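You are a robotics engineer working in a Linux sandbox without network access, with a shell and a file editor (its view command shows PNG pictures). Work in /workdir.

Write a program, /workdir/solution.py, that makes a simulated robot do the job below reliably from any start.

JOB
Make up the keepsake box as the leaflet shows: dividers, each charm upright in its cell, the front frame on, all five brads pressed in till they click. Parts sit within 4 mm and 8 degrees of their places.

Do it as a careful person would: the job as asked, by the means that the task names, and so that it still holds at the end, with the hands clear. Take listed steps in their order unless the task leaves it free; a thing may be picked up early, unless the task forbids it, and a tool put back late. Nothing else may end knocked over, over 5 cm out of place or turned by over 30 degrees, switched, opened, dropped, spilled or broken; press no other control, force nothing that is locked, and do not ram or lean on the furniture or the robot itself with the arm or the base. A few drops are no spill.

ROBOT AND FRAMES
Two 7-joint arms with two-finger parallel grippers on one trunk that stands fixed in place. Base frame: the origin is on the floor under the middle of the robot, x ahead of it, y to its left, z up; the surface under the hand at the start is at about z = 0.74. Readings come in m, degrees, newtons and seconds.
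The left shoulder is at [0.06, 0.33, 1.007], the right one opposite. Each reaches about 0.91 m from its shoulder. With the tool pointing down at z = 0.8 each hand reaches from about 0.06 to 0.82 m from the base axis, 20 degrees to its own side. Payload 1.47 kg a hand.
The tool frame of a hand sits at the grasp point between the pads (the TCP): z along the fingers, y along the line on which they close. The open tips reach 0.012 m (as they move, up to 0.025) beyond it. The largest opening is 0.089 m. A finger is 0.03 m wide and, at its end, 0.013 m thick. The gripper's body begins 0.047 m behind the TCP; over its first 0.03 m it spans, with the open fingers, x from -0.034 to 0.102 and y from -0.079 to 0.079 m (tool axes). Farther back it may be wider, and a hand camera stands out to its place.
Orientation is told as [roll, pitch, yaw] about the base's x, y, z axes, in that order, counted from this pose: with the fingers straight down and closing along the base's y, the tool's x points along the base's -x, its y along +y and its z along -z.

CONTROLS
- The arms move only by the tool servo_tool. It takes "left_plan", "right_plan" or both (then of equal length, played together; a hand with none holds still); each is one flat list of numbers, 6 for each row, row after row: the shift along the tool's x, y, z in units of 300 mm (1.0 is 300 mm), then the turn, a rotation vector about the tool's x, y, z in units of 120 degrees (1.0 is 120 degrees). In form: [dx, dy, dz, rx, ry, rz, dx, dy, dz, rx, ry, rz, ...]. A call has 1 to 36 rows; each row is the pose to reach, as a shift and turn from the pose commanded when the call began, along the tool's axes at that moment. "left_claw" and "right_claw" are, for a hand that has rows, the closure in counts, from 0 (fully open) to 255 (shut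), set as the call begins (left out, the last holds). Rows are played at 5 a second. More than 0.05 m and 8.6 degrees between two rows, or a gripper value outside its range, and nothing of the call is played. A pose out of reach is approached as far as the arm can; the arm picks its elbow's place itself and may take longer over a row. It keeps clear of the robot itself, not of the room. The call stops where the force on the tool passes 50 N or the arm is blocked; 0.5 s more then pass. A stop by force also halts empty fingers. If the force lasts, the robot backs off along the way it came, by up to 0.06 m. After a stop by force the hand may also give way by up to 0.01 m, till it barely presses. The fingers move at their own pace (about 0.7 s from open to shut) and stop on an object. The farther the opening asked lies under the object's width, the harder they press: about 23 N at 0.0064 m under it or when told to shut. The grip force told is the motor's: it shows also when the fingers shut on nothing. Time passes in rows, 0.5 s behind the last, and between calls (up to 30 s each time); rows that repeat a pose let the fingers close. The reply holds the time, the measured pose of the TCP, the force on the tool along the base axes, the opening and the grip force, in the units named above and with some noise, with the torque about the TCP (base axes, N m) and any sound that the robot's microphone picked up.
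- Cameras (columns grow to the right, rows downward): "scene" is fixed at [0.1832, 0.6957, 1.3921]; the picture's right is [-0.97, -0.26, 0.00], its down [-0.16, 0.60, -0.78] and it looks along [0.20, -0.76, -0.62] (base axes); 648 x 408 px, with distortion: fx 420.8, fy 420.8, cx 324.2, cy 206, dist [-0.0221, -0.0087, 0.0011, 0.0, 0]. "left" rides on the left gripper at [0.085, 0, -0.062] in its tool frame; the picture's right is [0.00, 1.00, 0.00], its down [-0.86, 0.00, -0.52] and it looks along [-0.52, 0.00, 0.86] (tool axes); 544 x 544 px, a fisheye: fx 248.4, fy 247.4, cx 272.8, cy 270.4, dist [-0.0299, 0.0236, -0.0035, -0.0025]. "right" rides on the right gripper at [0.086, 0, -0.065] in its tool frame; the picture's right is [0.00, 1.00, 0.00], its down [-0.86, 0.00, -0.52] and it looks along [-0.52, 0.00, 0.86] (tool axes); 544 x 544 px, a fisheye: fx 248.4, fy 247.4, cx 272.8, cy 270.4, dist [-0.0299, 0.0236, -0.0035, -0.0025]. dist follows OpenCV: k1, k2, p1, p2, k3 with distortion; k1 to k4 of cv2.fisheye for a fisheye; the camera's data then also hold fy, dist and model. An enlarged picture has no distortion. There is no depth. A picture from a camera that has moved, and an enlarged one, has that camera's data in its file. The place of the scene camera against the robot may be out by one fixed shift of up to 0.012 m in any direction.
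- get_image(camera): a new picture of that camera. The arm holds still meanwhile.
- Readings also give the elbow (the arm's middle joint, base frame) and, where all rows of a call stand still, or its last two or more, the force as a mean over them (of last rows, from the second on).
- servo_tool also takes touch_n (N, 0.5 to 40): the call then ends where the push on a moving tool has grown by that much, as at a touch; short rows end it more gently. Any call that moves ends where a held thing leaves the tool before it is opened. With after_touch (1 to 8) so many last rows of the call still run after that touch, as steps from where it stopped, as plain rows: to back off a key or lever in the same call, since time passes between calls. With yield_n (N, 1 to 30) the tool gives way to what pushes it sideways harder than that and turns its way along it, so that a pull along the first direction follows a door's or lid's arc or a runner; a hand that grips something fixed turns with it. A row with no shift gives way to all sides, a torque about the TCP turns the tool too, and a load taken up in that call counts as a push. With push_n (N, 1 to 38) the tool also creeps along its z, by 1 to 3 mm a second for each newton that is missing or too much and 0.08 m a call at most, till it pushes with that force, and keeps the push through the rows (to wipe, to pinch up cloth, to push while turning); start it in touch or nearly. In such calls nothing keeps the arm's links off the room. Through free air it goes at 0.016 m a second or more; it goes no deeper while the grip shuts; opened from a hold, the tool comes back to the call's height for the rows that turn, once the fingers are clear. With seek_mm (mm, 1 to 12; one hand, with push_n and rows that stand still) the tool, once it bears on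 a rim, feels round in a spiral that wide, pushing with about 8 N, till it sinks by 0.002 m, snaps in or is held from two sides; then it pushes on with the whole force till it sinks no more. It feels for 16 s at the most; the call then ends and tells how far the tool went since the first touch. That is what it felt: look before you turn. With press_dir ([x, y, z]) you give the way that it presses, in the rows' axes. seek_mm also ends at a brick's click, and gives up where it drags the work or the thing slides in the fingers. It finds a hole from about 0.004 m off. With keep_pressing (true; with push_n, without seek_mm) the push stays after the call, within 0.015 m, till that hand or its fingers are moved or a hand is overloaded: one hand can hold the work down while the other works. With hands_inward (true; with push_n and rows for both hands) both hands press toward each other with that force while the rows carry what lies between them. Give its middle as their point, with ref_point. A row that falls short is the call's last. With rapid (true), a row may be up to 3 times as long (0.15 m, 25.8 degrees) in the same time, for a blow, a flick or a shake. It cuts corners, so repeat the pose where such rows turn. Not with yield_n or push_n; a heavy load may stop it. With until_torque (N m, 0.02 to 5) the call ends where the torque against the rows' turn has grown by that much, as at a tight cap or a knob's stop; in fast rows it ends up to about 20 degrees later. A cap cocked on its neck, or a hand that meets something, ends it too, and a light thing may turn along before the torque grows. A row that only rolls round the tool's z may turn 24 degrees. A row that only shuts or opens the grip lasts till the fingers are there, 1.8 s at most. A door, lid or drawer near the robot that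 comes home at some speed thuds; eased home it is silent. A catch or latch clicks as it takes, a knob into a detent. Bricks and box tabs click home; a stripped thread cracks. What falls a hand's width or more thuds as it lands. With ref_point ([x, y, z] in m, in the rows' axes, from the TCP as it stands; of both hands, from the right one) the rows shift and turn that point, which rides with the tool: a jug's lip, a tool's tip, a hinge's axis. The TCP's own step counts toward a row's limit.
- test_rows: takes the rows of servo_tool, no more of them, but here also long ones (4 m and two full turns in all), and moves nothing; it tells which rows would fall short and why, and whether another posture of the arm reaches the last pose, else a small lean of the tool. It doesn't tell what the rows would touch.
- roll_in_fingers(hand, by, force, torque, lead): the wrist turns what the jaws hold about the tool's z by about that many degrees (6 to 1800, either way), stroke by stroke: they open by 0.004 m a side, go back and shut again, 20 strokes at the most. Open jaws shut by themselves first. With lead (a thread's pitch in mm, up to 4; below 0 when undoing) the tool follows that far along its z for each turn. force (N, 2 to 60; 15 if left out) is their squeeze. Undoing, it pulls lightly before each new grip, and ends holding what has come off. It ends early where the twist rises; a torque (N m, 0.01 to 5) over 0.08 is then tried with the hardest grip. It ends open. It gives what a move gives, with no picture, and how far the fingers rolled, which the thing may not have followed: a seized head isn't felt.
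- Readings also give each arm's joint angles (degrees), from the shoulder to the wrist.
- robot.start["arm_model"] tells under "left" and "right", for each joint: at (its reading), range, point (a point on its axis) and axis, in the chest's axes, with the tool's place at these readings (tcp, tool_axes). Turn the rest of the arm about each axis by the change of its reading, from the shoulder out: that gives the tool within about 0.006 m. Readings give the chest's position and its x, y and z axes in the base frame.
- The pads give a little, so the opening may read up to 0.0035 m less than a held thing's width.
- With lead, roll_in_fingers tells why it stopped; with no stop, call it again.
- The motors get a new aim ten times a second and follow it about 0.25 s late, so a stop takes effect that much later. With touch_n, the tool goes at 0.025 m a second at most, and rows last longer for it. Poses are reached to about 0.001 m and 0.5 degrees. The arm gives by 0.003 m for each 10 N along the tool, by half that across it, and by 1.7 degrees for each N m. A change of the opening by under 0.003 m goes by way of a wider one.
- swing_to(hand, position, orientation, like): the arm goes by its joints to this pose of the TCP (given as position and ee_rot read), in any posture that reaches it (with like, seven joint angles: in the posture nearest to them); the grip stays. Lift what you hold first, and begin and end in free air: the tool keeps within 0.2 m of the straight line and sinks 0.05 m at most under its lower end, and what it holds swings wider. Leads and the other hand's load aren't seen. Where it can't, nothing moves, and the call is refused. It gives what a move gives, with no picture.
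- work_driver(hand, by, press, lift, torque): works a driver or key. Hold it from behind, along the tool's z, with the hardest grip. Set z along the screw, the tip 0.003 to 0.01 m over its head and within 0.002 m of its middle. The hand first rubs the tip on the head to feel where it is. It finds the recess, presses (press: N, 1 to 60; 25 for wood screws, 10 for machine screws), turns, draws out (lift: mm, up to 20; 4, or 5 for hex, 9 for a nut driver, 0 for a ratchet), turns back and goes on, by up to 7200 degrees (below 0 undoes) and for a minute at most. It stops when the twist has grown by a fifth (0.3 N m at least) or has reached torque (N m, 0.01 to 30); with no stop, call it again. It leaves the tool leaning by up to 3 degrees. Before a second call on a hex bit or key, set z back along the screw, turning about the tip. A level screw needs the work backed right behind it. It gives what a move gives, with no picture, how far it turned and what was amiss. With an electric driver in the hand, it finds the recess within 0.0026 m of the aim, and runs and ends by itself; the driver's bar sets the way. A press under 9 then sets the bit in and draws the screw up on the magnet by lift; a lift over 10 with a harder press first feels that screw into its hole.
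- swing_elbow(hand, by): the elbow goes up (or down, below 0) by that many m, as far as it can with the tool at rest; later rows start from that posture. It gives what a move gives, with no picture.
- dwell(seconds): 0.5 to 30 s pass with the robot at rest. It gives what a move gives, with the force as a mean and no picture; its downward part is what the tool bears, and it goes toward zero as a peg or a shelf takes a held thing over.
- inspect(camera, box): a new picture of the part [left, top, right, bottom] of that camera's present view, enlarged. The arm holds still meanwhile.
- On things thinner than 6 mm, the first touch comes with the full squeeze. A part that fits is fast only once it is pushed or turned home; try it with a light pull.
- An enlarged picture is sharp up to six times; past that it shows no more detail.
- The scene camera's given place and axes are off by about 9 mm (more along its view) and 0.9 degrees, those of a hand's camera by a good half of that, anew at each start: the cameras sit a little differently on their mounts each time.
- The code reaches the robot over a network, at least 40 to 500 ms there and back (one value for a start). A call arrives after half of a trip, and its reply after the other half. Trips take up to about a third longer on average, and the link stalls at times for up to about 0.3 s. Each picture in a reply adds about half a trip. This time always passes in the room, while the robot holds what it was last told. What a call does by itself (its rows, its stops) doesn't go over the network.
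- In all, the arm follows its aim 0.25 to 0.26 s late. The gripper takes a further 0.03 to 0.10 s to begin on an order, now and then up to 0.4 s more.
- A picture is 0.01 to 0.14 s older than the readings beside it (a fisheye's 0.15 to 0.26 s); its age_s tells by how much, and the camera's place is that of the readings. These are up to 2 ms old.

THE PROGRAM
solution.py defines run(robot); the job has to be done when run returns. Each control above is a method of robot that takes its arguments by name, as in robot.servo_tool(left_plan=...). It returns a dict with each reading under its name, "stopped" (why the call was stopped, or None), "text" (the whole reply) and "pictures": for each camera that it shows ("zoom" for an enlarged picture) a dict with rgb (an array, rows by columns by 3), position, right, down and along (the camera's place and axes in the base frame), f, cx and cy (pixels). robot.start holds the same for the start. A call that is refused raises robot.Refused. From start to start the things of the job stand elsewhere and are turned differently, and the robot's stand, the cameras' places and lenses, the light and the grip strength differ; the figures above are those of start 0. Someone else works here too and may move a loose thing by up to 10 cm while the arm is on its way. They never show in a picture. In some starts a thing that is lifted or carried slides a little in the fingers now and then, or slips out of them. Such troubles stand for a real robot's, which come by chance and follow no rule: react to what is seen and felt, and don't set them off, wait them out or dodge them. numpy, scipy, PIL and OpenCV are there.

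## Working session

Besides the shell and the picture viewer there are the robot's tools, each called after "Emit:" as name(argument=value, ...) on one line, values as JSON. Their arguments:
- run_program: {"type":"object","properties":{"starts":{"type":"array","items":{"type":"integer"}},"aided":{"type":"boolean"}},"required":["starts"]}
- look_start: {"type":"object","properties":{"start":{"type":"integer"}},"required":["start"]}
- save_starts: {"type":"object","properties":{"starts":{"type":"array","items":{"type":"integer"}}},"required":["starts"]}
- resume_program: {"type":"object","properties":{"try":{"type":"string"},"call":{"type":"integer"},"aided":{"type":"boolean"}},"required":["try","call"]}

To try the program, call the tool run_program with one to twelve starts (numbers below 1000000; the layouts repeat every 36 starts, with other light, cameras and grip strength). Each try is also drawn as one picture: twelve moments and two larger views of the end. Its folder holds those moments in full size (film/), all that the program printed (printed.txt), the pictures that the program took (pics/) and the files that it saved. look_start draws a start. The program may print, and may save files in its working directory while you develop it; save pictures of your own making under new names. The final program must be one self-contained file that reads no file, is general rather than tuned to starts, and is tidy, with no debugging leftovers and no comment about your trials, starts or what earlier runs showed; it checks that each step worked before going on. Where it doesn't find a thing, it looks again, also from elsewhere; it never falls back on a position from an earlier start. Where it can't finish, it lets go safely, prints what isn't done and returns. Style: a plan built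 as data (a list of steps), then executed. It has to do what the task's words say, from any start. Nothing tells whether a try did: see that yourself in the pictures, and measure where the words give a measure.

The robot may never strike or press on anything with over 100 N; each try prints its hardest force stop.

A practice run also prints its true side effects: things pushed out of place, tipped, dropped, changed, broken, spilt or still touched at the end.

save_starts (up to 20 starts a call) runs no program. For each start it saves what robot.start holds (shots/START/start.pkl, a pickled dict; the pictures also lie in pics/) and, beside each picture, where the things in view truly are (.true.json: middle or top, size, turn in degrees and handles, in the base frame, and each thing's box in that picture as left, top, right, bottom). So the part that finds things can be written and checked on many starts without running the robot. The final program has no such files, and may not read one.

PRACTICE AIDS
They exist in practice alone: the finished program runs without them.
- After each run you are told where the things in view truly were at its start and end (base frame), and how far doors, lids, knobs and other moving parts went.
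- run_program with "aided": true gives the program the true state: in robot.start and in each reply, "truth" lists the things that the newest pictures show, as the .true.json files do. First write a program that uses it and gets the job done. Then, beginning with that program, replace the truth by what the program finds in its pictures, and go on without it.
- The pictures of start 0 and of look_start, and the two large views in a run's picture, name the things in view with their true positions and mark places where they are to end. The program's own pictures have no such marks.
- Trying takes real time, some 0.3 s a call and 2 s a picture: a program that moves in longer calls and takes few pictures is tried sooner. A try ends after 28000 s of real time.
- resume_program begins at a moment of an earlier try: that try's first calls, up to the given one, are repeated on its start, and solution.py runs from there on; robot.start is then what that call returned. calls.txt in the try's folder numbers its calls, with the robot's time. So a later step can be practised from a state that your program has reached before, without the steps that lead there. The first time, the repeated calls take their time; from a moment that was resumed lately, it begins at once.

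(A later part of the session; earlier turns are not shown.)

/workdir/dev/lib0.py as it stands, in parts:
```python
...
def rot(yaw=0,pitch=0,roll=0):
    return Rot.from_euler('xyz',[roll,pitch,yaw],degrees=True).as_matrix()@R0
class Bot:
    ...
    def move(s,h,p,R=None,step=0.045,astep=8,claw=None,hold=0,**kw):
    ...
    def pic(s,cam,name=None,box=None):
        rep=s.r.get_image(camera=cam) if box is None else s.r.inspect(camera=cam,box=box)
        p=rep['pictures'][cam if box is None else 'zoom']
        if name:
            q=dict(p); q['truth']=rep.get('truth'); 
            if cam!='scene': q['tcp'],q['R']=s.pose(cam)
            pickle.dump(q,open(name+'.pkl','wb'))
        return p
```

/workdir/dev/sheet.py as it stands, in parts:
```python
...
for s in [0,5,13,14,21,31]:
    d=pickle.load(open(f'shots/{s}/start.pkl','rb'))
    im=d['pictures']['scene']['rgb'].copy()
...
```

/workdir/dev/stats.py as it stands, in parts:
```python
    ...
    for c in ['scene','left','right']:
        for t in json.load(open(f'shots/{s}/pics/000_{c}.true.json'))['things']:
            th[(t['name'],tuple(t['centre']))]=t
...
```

```bash
cd /workdir; ls runs/004_start0 runs/004_start0/pics; cat runs/004_start0/calls.txt | cut -c1-200
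```

```text
runs/004_start0:
box.pkl
boxz.pkl
br.pkl
brz.pkl
calls.txt
film
film.png
fr.pkl
frz.pkl
ld.pkl
leaf.pkl
leafz.pkl
pics
printed.txt
sd.pkl
sdz.pkl
solution.py

runs/004_start0/pics:
000_left.json
000_left.png
000_right.json
000_right.png
000_scene.json
000_scene.png
002_left.json
002_left.png
003_zoom.json
003_zoom.png
005_left.json
005_left.png
006_zoom.json
006_zoom.png
009_left.json
009_left.png
010_zoom.json
010_zoom.png
012_left.json
012_left.png
013_zoom.json
013_zoom.png
016_left.json
016_left.png
017_zoom.json
017_zoom.png
019_right.json
019_right.png
020_right.json
020_right.png
1 1.8 s servo_tool
2 2.1 s get_image
3 2.3 s inspect
4 4.8 s servo_tool
5 5.0 s get_image
6 5.1 s inspect
7 7.4 s servo_tool
8 7.5 s get_image
9 7.7 s inspect
10 9.6 s servo_tool
11 9.7 s get_image
12 9.9 s inspect
13 12.2 s servo_tool
14 12.3 s get_image
15 12.5 s inspect
16 14.9 s servo_tool
17 15.0 s get_image
18 15.2 s get_image
```

View /workdir/runs/004_start0/film.png

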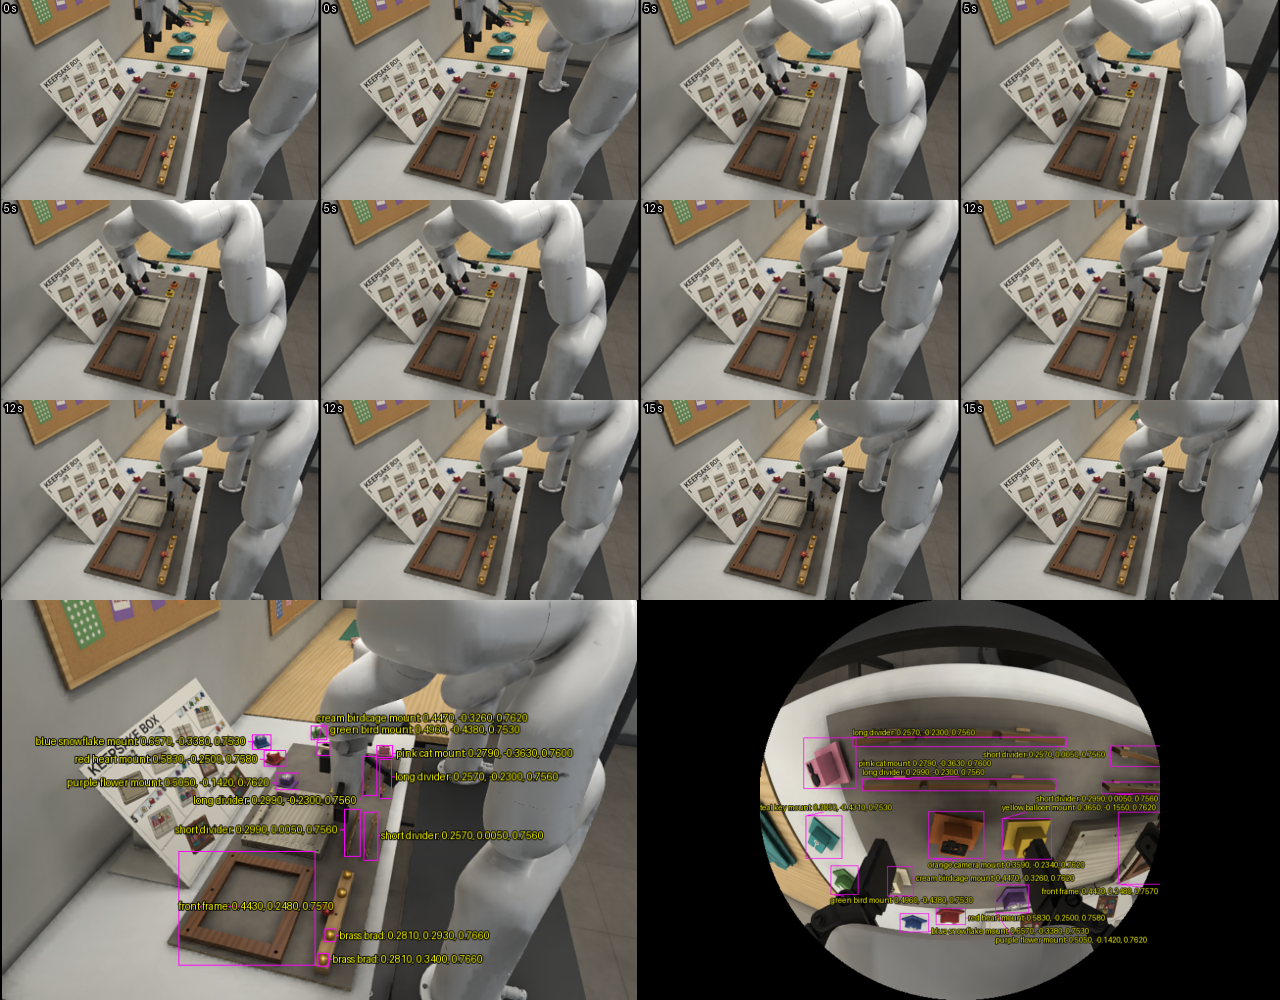

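```bash
cd /workdir; cat > dev/mont.py <<'E'
import sys,cv2,numpy as np
# usage: mont.py out cols scale files...   (prefix r: to rotate 180)
out,cols,sc=sys.argv[1],int(sys.argv[2]),float(sys.argv[3])
ims=[]
for f in sys.argv[4:]:
    r=f.startswith('r:')
    im=cv2.imread(f[2:] if r else f)
    if r: im=im[::-1,::-1]
    ims.append(cv2.resize(im,None,fx=sc,fy=sc,interpolation=cv2.INTER_CUBIC if sc>=1 else cv2.INTER_AREA))
H=max(i.shape[0] for i in ims);W=max(i.shape[1] for i in ims)
rows=(len(ims)+cols-1)//cols
S=np.zeros((H*rows,W*cols,3),np.uint8)
for k,i in enumerate(ims): S[k//cols*H:k//cols*H+i.shape[0],k%cols*W:k%cols*W+i.shape[1]]=i
cv2.imwrite(out,S)
E
P=runs/004_start0/pics; python3 dev/mont.py view/a.png 2 1.3 r:$P/002_left.png r:$P/003_zoom.png r:$P/005_left.png r:$P/006_zoom.png;  python3 dev/mont.py view/b.png 2 1.3 r:$P/010_zoom.png r:$P/013_zoom.png r:$P/017_zoom.png r:$P/019_right.png
```

```text
(no output)
```

View /workdir/view/a.png

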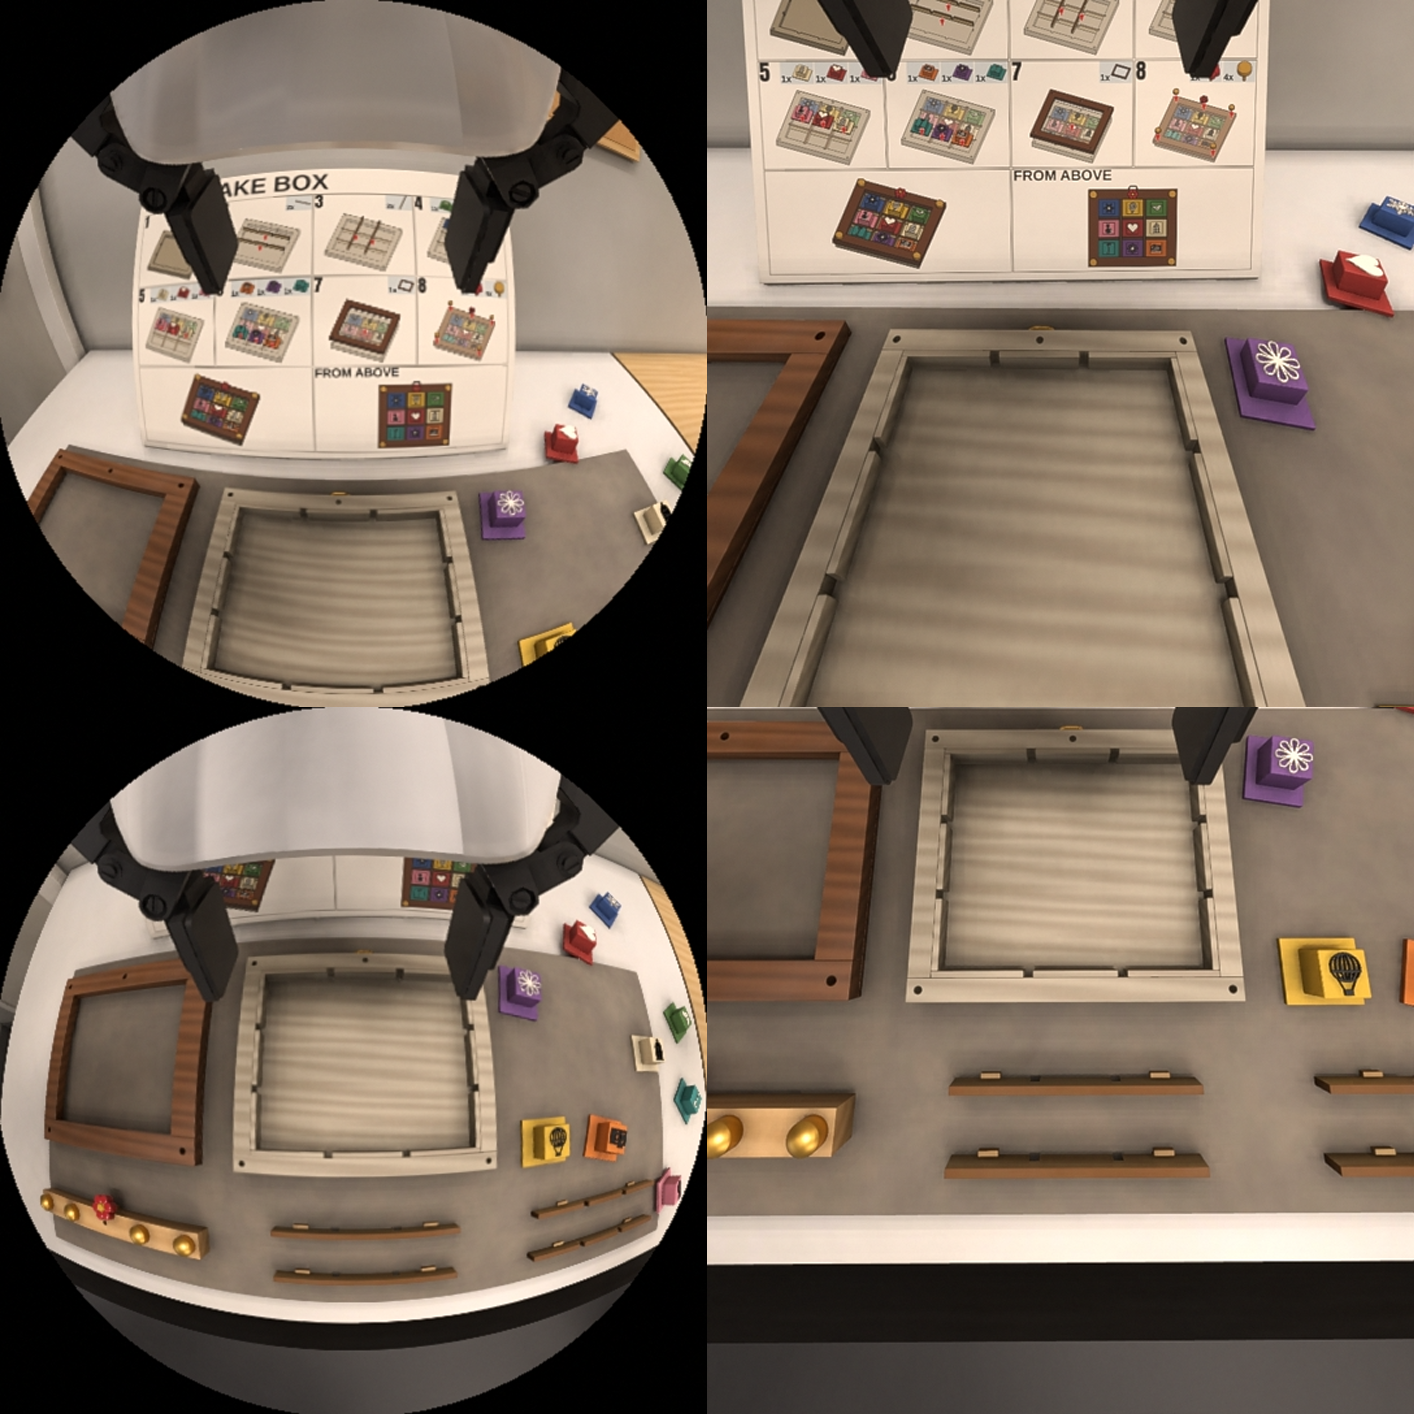

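View /workdir/view/b.png

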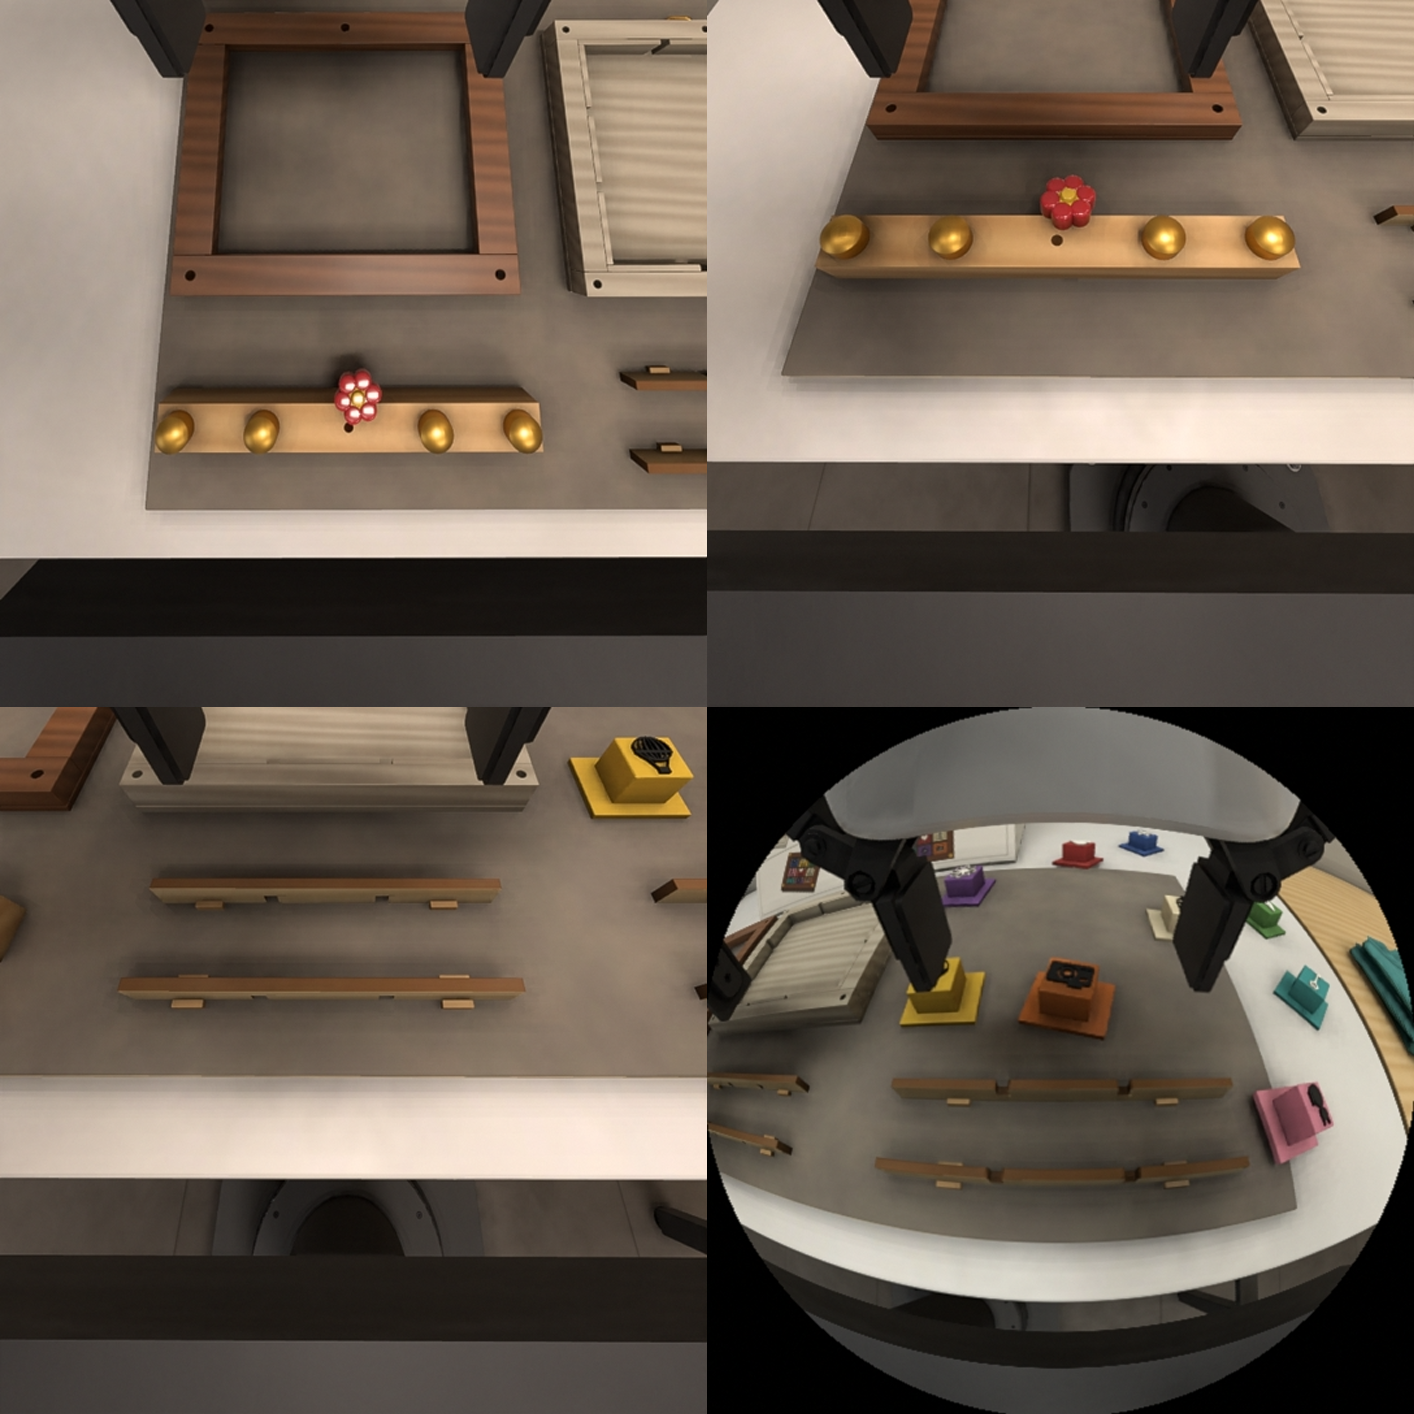

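```bash
cd /workdir; cat >> dev/lib0.py <<'E'
def proj(p,X):
    X=np.atleast_2d(X)-np.array(p['position'])
    x,y,z=X@np.array(p['right']),X@np.array(p['down']),X@np.array(p['along'])
    if p.get('model')=='fisheye':
        r=np.hypot(x,y); th=np.arctan2(r,z); k=p['dist']
        td=th*(1+k[0]*th**2+k[1]*th**4+k[2]*th**6+k[3]*th**8); s=td/np.maximum(r,1e-12)
        return np.stack([p['f']*x*s+p['cx'],p['fy']*y*s+p['cy']],-1)
    x,y=x/z,y/z
    if p.get('model')=='radial':
        k=p['dist']; r2=x*x+y*y; c=1+k[0]*r2+k[1]*r2*r2+k[4]*r2**3
        x,y=x*c+2*k[2]*x*y+k[3]*(r2+2*x*x),y*c+k[2]*(r2+2*y*y)+2*k[3]*x*y
    return np.stack([p['f']*x+p['cx'],p.get('fy',p['f'])*y+p['cy']],-1)
def zoom(b,cam,pic,X,half,name=None):
    u,v=proj(pic,X)[0]
    return b.pic(cam,name,[int(u-half),int(v-half),int(u+half),int(v+half)])
E
cat > dev/ex2.py <<'E'
def run(robot):
    b=Bot(robot)
    ld=[t for t in robot.start['truth'] if t['name']=='long divider']
    o=np.array([max(t['centre'][0] for t in ld)-0.299,ld[0]['centre'][1]+0.23,0])
    print(o)
    rep=b.move('left',o+[0.50,0.0,1.02],rot(0,-35),hold=2)
    p=b.pic('left','leaf')
    b.pic('left','z0',[150,90,390,330])
    for i,(u,v) in enumerate([(215,175),(215,235),(215,295),(330,295),(330,235),(330,175)]):
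        b.pic('left',f'z{i+1}',[u-55,v-55,u+55,v+55])
    rep=b.move('left',o+[0.32,0.25,0.88],rot(0,0),hold=2)
    p=b.pic('left','br')
    zoom(b,'left',p,o+[0.29,0.246,0.77],130,'brz')
E
cat dev/lib0.py dev/ex2.py > solution.py
```

```text
(no output)
```

Emit:
run_program(starts=[0,14,31], aided=true)

```text
start 0: the program ran to its end; ended at 6 s after 12 calls; force stops 0; side effects: none; picture: runs/005_start0/film.png
truly, at the start (base frame, m): long divider middle [0.299, -0.23, 0.756], turned -90.0 degrees; long divider middle [0.257, -0.23, 0.756], turned -90.0 degrees; short divider middle [0.299, 0.005, 0.756], turned -90.0 degrees; short divider middle [0.257, 0.005, 0.756], turned -90.0 degrees; blue snowflake mount middle [0.657, -0.338, 0.753], turned -46.0 degrees; yellow balloon mount middle [0.365, -0.155, 0.762], turned -90.0 degrees; green bird mount middle [0.496, -0.438, 0.753], turned 26.0 degrees; pink cat mount middle [0.279, -0.363, 0.76], turned 101.0 degrees; red heart mount middle [0.583, -0.25, 0.758], turned 154.0 degrees; cream birdcage mount middle [0.447, -0.326, 0.762], turned -92.0 degrees; teal key mount middle [0.385, -0.431, 0.753], turned 43.0 degrees; purple flower mount middle [0.505, -0.142, 0.762], turned 170.0 degrees; orange camera mount middle [0.359, -0.234, 0.762], turned 76.0 degrees; front frame middle [0.443, 0.248, 0.757], turned -90.0 degrees; brass brad middle [0.281, 0.34, 0.766], turned -90.0 degrees; brass brad middle [0.281, 0.293, 0.766], turned -90.0 degrees
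truly, at the end (base frame, m): long divider middle [0.299, -0.23, 0.756], turned -90.0 degrees; long divider middle [0.257, -0.23, 0.756], turned -90.0 degrees; short divider middle [0.299, 0.005, 0.756], turned -90.0 degrees; short divider middle [0.257, 0.005, 0.756], turned -90.0 degrees; blue snowflake mount middle [0.657, -0.338, 0.753], turned -46.0 degrees; yellow balloon mount middle [0.365, -0.155, 0.762], turned -90.0 degrees; green bird mount middle [0.496, -0.438, 0.753], turned 26.0 degrees; pink cat mount middle [0.279, -0.363, 0.76], turned 101.0 degrees; red heart mount middle [0.583, -0.25, 0.758], turned 154.0 degrees; cream birdcage mount middle [0.447, -0.326, 0.762], turned -92.0 degrees; teal key mount middle [0.385, -0.431, 0.753], turned 43.0 degrees; purple flower mount middle [0.505, -0.142, 0.762], turned 170.0 degrees; orange camera mount middle [0.359, -0.234, 0.762], turned 76.0 degrees; front frame middle [0.443, 0.248, 0.757], turned -90.0 degrees; brass brad middle [0.281, 0.34, 0.766], turned -90.0 degrees; brass brad middle [0.281, 0.293, 0.766], turned -90.0 degrees
[0. 0. 0.]

start 14: the program ran to its end; ended at 8 s after 12 calls; force stops 0; side effects: none; picture: runs/005_start14/film.png
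truly, at the start (base frame, m): long divider middle [0.499, -0.18, 0.756], turned -90.0 degrees; long divider middle [0.457, -0.18, 0.756], turned -90.0 degrees; short divider middle [0.499, 0.055, 0.756], turned -90.0 degrees; short divider middle [0.457, 0.055, 0.756], turned -90.0 degrees; blue snowflake mount middle [0.613, -0.259, 0.762], turned 157.0 degrees; yellow balloon mount middle [0.484, -0.379, 0.753], turned 169.0 degrees; green bird mount middle [0.719, -0.153, 0.762], turned -133.0 degrees; pink cat mount middle [0.782, -0.313, 0.753], turned 80.0 degrees; red heart mount middle [0.637, -0.113, 0.762], turned -178.0 degrees; cream birdcage mount middle [0.894, -0.18, 0.753], turned -154.0 degrees; teal key mount middle [0.562, -0.169, 0.762], turned -115.0 degrees; purple flower mount middle [0.628, -0.409, 0.753], turned 107.0 degrees; orange camera mount middle [0.704, -0.369, 0.753], turned 45.0 degrees; front frame middle [0.643, 0.298, 0.757], turned -90.0 degrees; brass brad middle [0.481, 0.39, 0.766], turned -90.0 degrees; brass brad middle [0.481, 0.343, 0.766], turned -90.0 degrees
truly, at the end (base frame, m): long divider middle [0.499, -0.18, 0.756], turned -90.0 degrees; long divider middle [0.457, -0.18, 0.756], turned -90.0 degrees; short divider middle [0.499, 0.055, 0.756], turned -90.0 degrees; short divider middle [0.457, 0.055, 0.756], turned -90.0 degrees; blue snowflake mount middle [0.613, -0.259, 0.762], turned 157.0 degrees; yellow balloon mount middle [0.484, -0.379, 0.753], turned 169.0 degrees; green bird mount middle [0.719, -0.153, 0.762], turned -133.0 degrees; pink cat mount middle [0.782, -0.313, 0.753], turned 80.0 degrees; red heart mount middle [0.637, -0.113, 0.762], turned -178.0 degrees; cream birdcage mount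 middle [0.894, -0.18, 0.753], turned -154.0 degrees; teal key mount middle [0.562, -0.169, 0.762], turned -115.0 degrees; purple flower mount middle [0.628, -0.409, 0.753], turned 107.0 degrees; orange camera mount middle [0.704, -0.369, 0.753], turned 45.0 degrees; front frame middle [0.643, 0.298, 0.757], turned -90.0 degrees; brass brad middle [0.481, 0.39, 0.766], turned -90.0 degrees; brass brad middle [0.481, 0.343, 0.766], turned -90.0 degrees
[0.2  0.05 0.  ]

start 31: the program ran to its end; ended at 6 s after 12 calls; force stops 0; side effects: none; picture: runs/005_start31/film.png
truly, at the start (base frame, m): long divider middle [0.399, -0.28, 0.756], turned -90.0 degrees; long divider middle [0.357, -0.28, 0.756], turned -90.0 degrees; short divider middle [0.399, -0.045, 0.756], turned -90.0 degrees; short divider middle [0.357, -0.045, 0.756], turned -90.0 degrees; blue snowflake mount middle [0.57, -0.41, 0.761], turned -38.0 degrees; yellow balloon mount middle [0.321, 0.088, 0.76], turned 0.0 degrees; green bird mount middle [0.462, -0.21, 0.762], turned 75.0 degrees; pink cat mount middle [0.465, -0.475, 0.753], turned 19.0 degrees; red heart mount middle [0.615, -0.205, 0.762], turned -89.0 degrees; cream birdcage mount middle [0.455, -0.292, 0.762], turned 44.0 degrees; teal key mount middle [0.764, -0.333, 0.753], turned -22.0 degrees; purple flower mount middle [0.54, -0.205, 0.762], turned -93.0 degrees; orange camera mount middle [0.54, -0.286, 0.762], turned -87.0 degrees; front frame middle [0.543, 0.198, 0.757], turned -90.0 degrees; brass brad middle [0.396, 0.32, 0.75], turned 176.0 degrees; brass brad middle [0.381, 0.243, 0.766], turned -90.0 degrees
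truly, at the end (base frame, m): long divider middle [0.399, -0.28, 0.756], turned -90.0 degrees; long divider middle [0.357, -0.28, 0.756], turned -90.0 degrees; short divider middle [0.399, -0.045, 0.756], turned -90.0 degrees; short divider middle [0.357, -0.045, 0.756], turned -90.0 degrees; blue snowflake mount middle [0.57, -0.41, 0.761], turned -38.0 degrees; yellow balloon mount middle [0.321, 0.088, 0.76], turned 0.0 degrees; green bird mount middle [0.462, -0.21, 0.762], turned 75.0 degrees; pink cat mount middle [0.465, -0.475, 0.753], turned 19.0 degrees; red heart mount middle [0.615, -0.205, 0.762], turned -89.0 degrees; cream birdcage mount middle [0.455, -0.292, 0.762], turned 44.0 degrees; teal key mount middle [0.764, -0.333, 0.753], turned -22.0 degrees; purple flower mount middle [0.54, -0.205, 0.762], turned -93.0 degrees; orange camera mount middle [0.54, -0.286, 0.762], turned -87.0 degrees; front frame middle [0.543, 0.198, 0.757], turned -90.0 degrees; brass brad middle [0.396, 0.32, 0.75], turned 176.0 degrees; brass brad middle [0.381, 0.243, 0.766], turned -90.0 degrees
[ 0.1  -0.05  0.  ]
```

```bash
cd /workdir; ls runs/005_start0/pics | tr '\n' ' '; P=runs/005_start0/pics; python3 dev/mont.py view/a.png 3 0.9 r:$P/009_zoom.png r:$P/008_zoom.png r:$P/007_zoom.png r:$P/004_zoom.png r:$P/005_zoom.png r:$P/006_zoom.png;  python3 dev/mont.py view/b.png 3 0.9 r:runs/005_start{0,14,31}/pics/003_zoom.png r:runs/005_start{0,14,31}/pics/012_zoom.png
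```

```text
000_left.json 000_left.png 000_right.json 000_right.png 000_scene.json 000_scene.png 002_left.json 002_left.png 003_zoom.json 003_zoom.png 004_zoom.json 004_zoom.png 005_zoom.json 005_zoom.png 006_zoom.json 006_zoom.png 007_zoom.json 007_zoom.png 008_zoom.json 008_zoom.png 009_zoom.json 009_zoom.png 012_left.json 012_left.png 013_zoom.json 013_zoom.png [ WARN:0@0.081] global loadsave.cpp:275 findDecoder imread_('runs/005_start0/pics/012_zoom.png'): can't open/read file: check file path/integrity
Traceback (most recent call last):
  File "/workdir/dev/mont.py", line 8, in <module>
    if r: im=im[::-1,::-1]
             ~~^^^^^^^^^^^
TypeError: 'NoneType' object is not subscriptable
```

View /workdir/view/a.png

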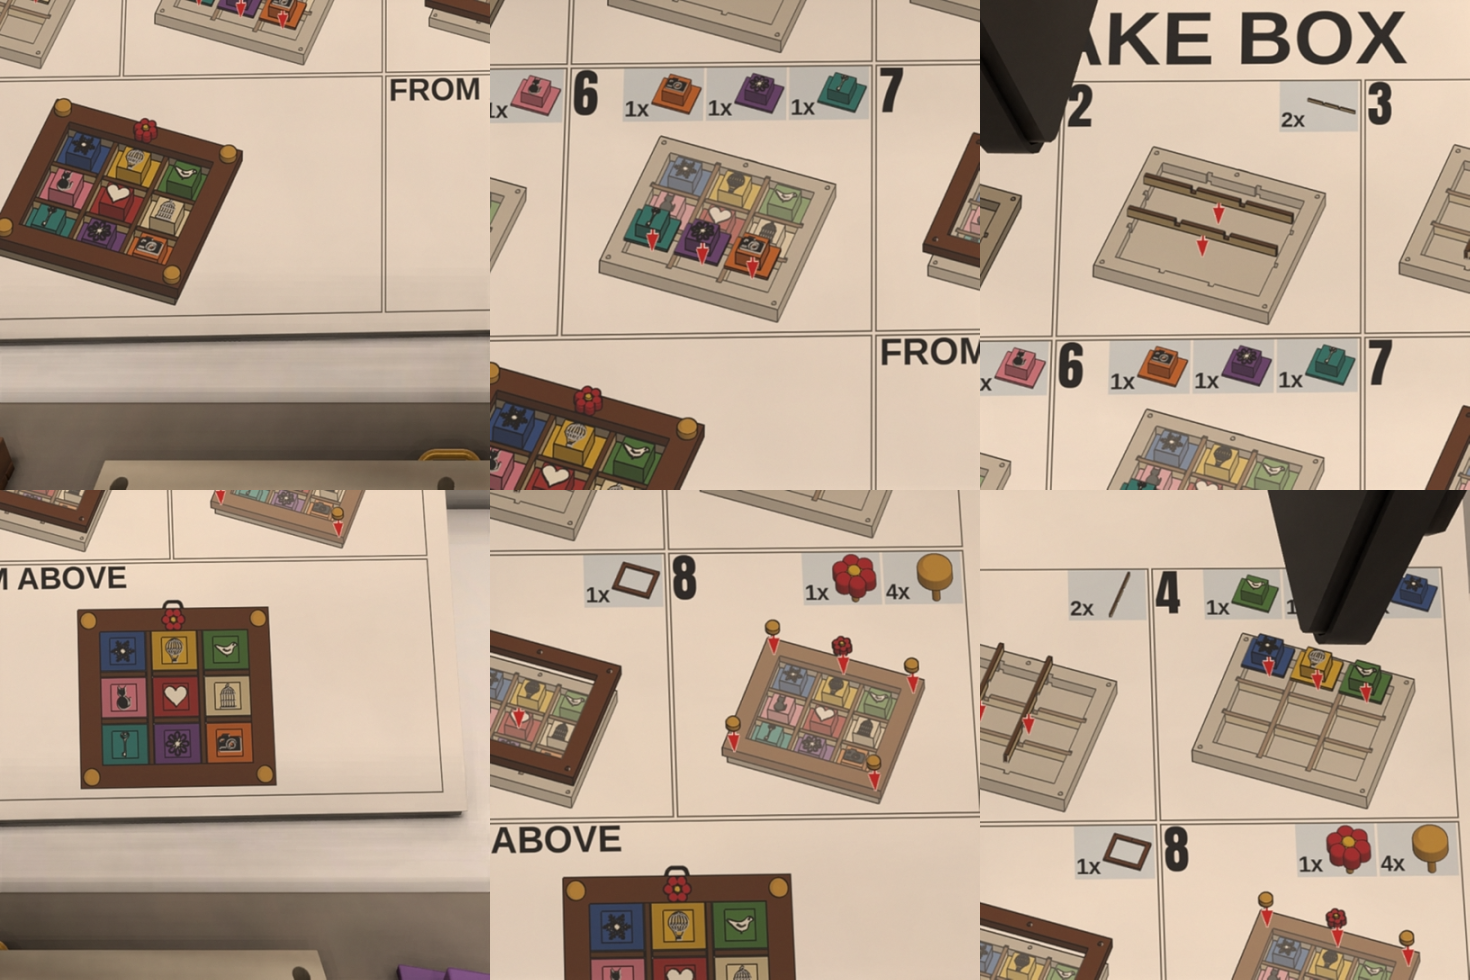

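View /workdir/view/b.png

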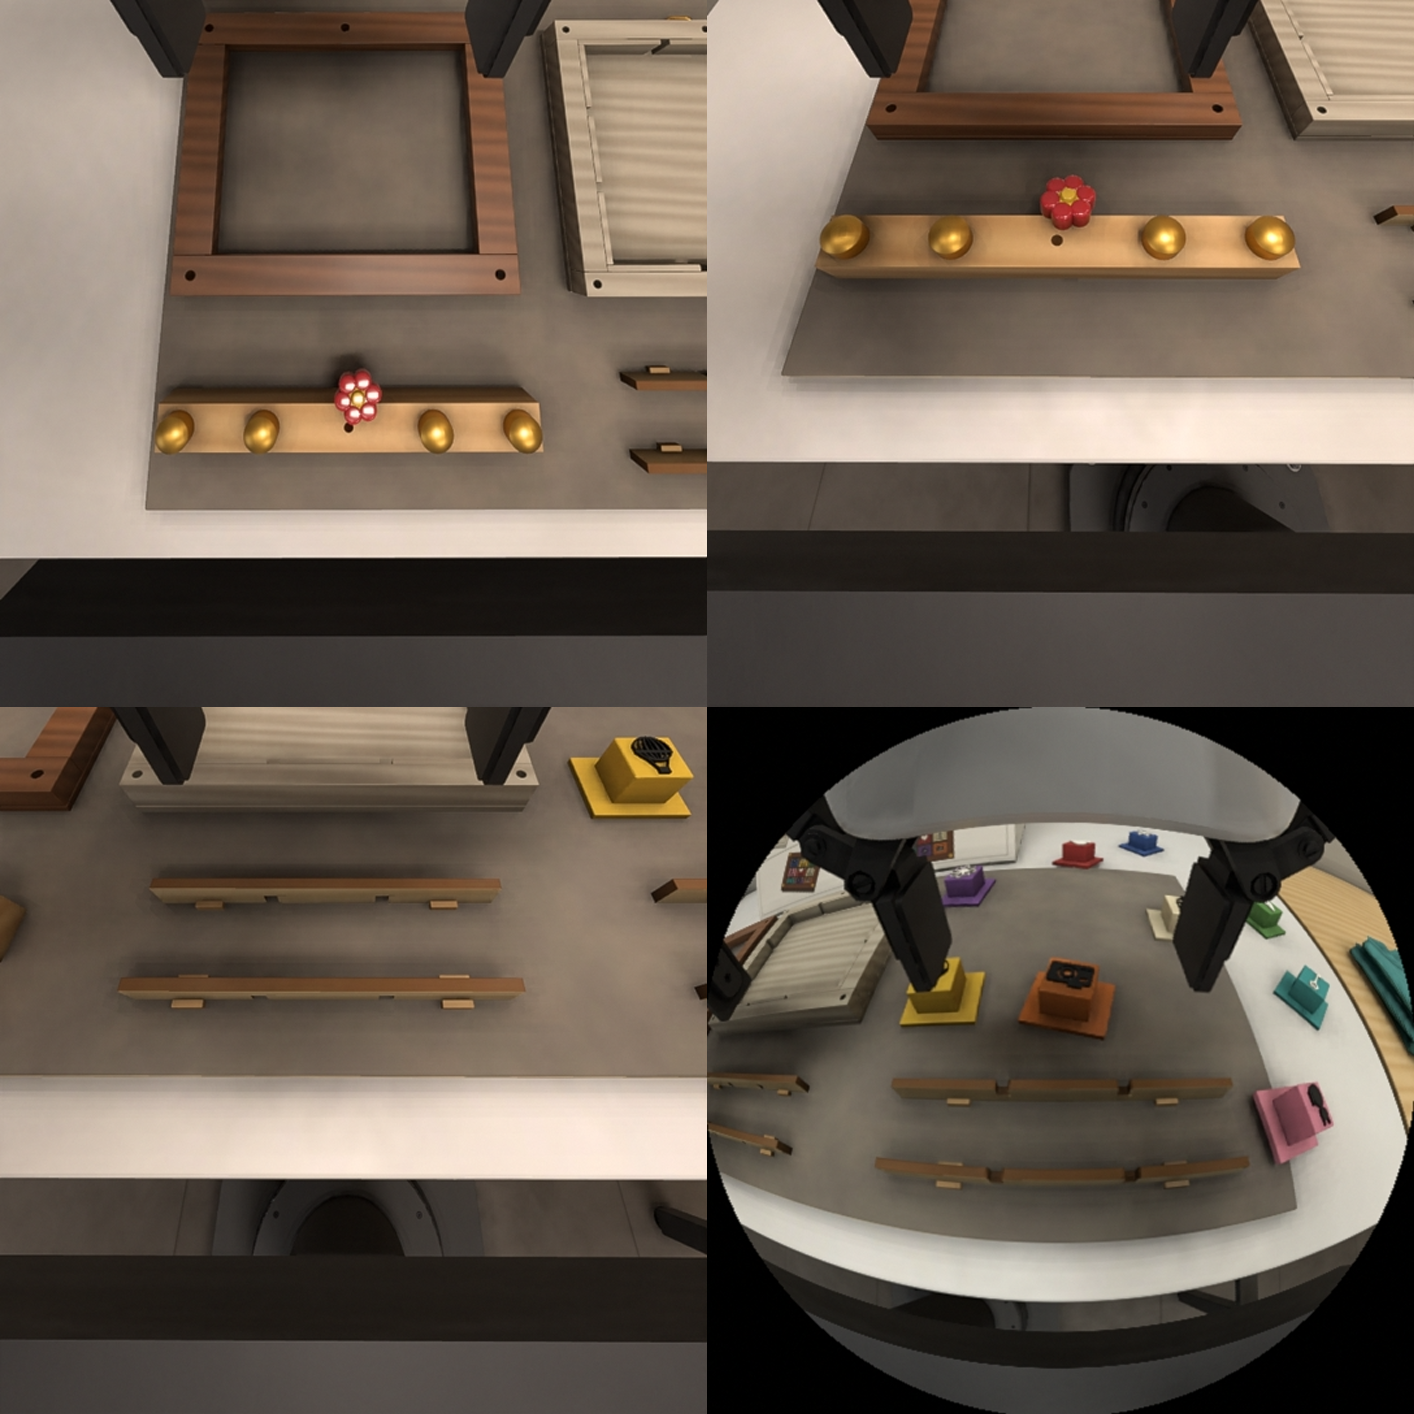

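```bash
cd /workdir; python3 dev/mont.py view/b.png 3 0.85 r:runs/005_start{0,14,31}/pics/004_zoom.png r:runs/005_start{0,14,31}/pics/013_zoom.png
```

```text
(no output)
```

View /workdir/view/b.png

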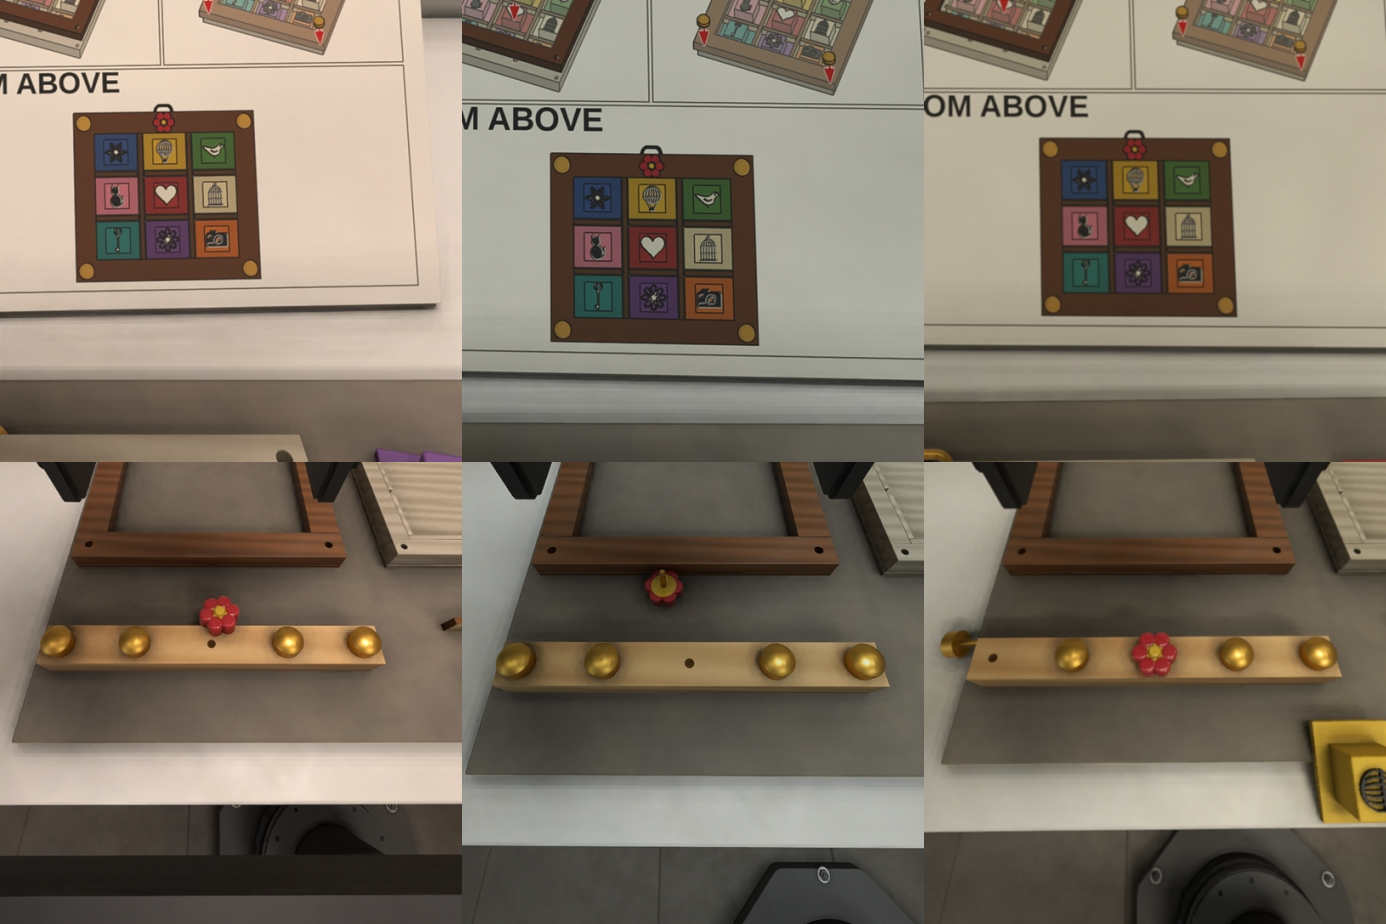

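```bash
cd /workdir; cat > dev/sheet2.py <<'E'
import pickle,numpy as np,cv2,sys,json
sys.path.insert(0,'dev')
from lib0 import *
def truth(s):
    th={}
    for c in ['scene','left','right']:
        for t in json.load(open(f'shots/{s}/pics/000_{c}.true.json'))['things']:
            th[(t['name'],tuple(t['centre']))]=t
    return list(th.values())
def org(T):
    ld=[t for t in T if t['name']=='long divider']
    return np.array([max(t['centre'][0] for t in ld)-0.299,ld[0]['centre'][1]+0.23,0])
def ortho(p,x0,x1,y0,y1,z,res):
    xs=np.arange(x1,x0,-res); ys=np.arange(y1,y0,-res)
    X,Y=np.meshgrid(xs,ys,indexing='ij')
    uv=proj(p,np.stack([X.ravel(),Y.ravel(),np.full(X.size,z)],1)).reshape(*X.shape,2).astype(np.float32)
    return cv2.remap(p['rgb'],uv[...,0],uv[...,1],cv2.INTER_CUBIC)
if __name__=='__main__':
    ims=[]
    for s in range(36):
        d=pickle.load(open(f'shots/{s}/start.pkl','rb')); o=org(truth(s))
        im=ortho(d['pictures']['left'],o[0]+0.19,o[0]+0.43,o[1]+0.04,o[1]+0.46,0.765,0.0013).copy()
        cv2.putText(im,str(s),(5,25),0,0.8,(255,0,0),2)
        ims.append(im[:184,:322])
    S=np.vstack([np.hstack(ims[i:i+5]+[ims[0]*0]*(5-len(ims[i:i+5]))) for i in range(0,36,5)])
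    cv2.imwrite('view/a.png',S[...,::-1])
E
python3 dev/sheet2.py
```

```text
(no output)
```

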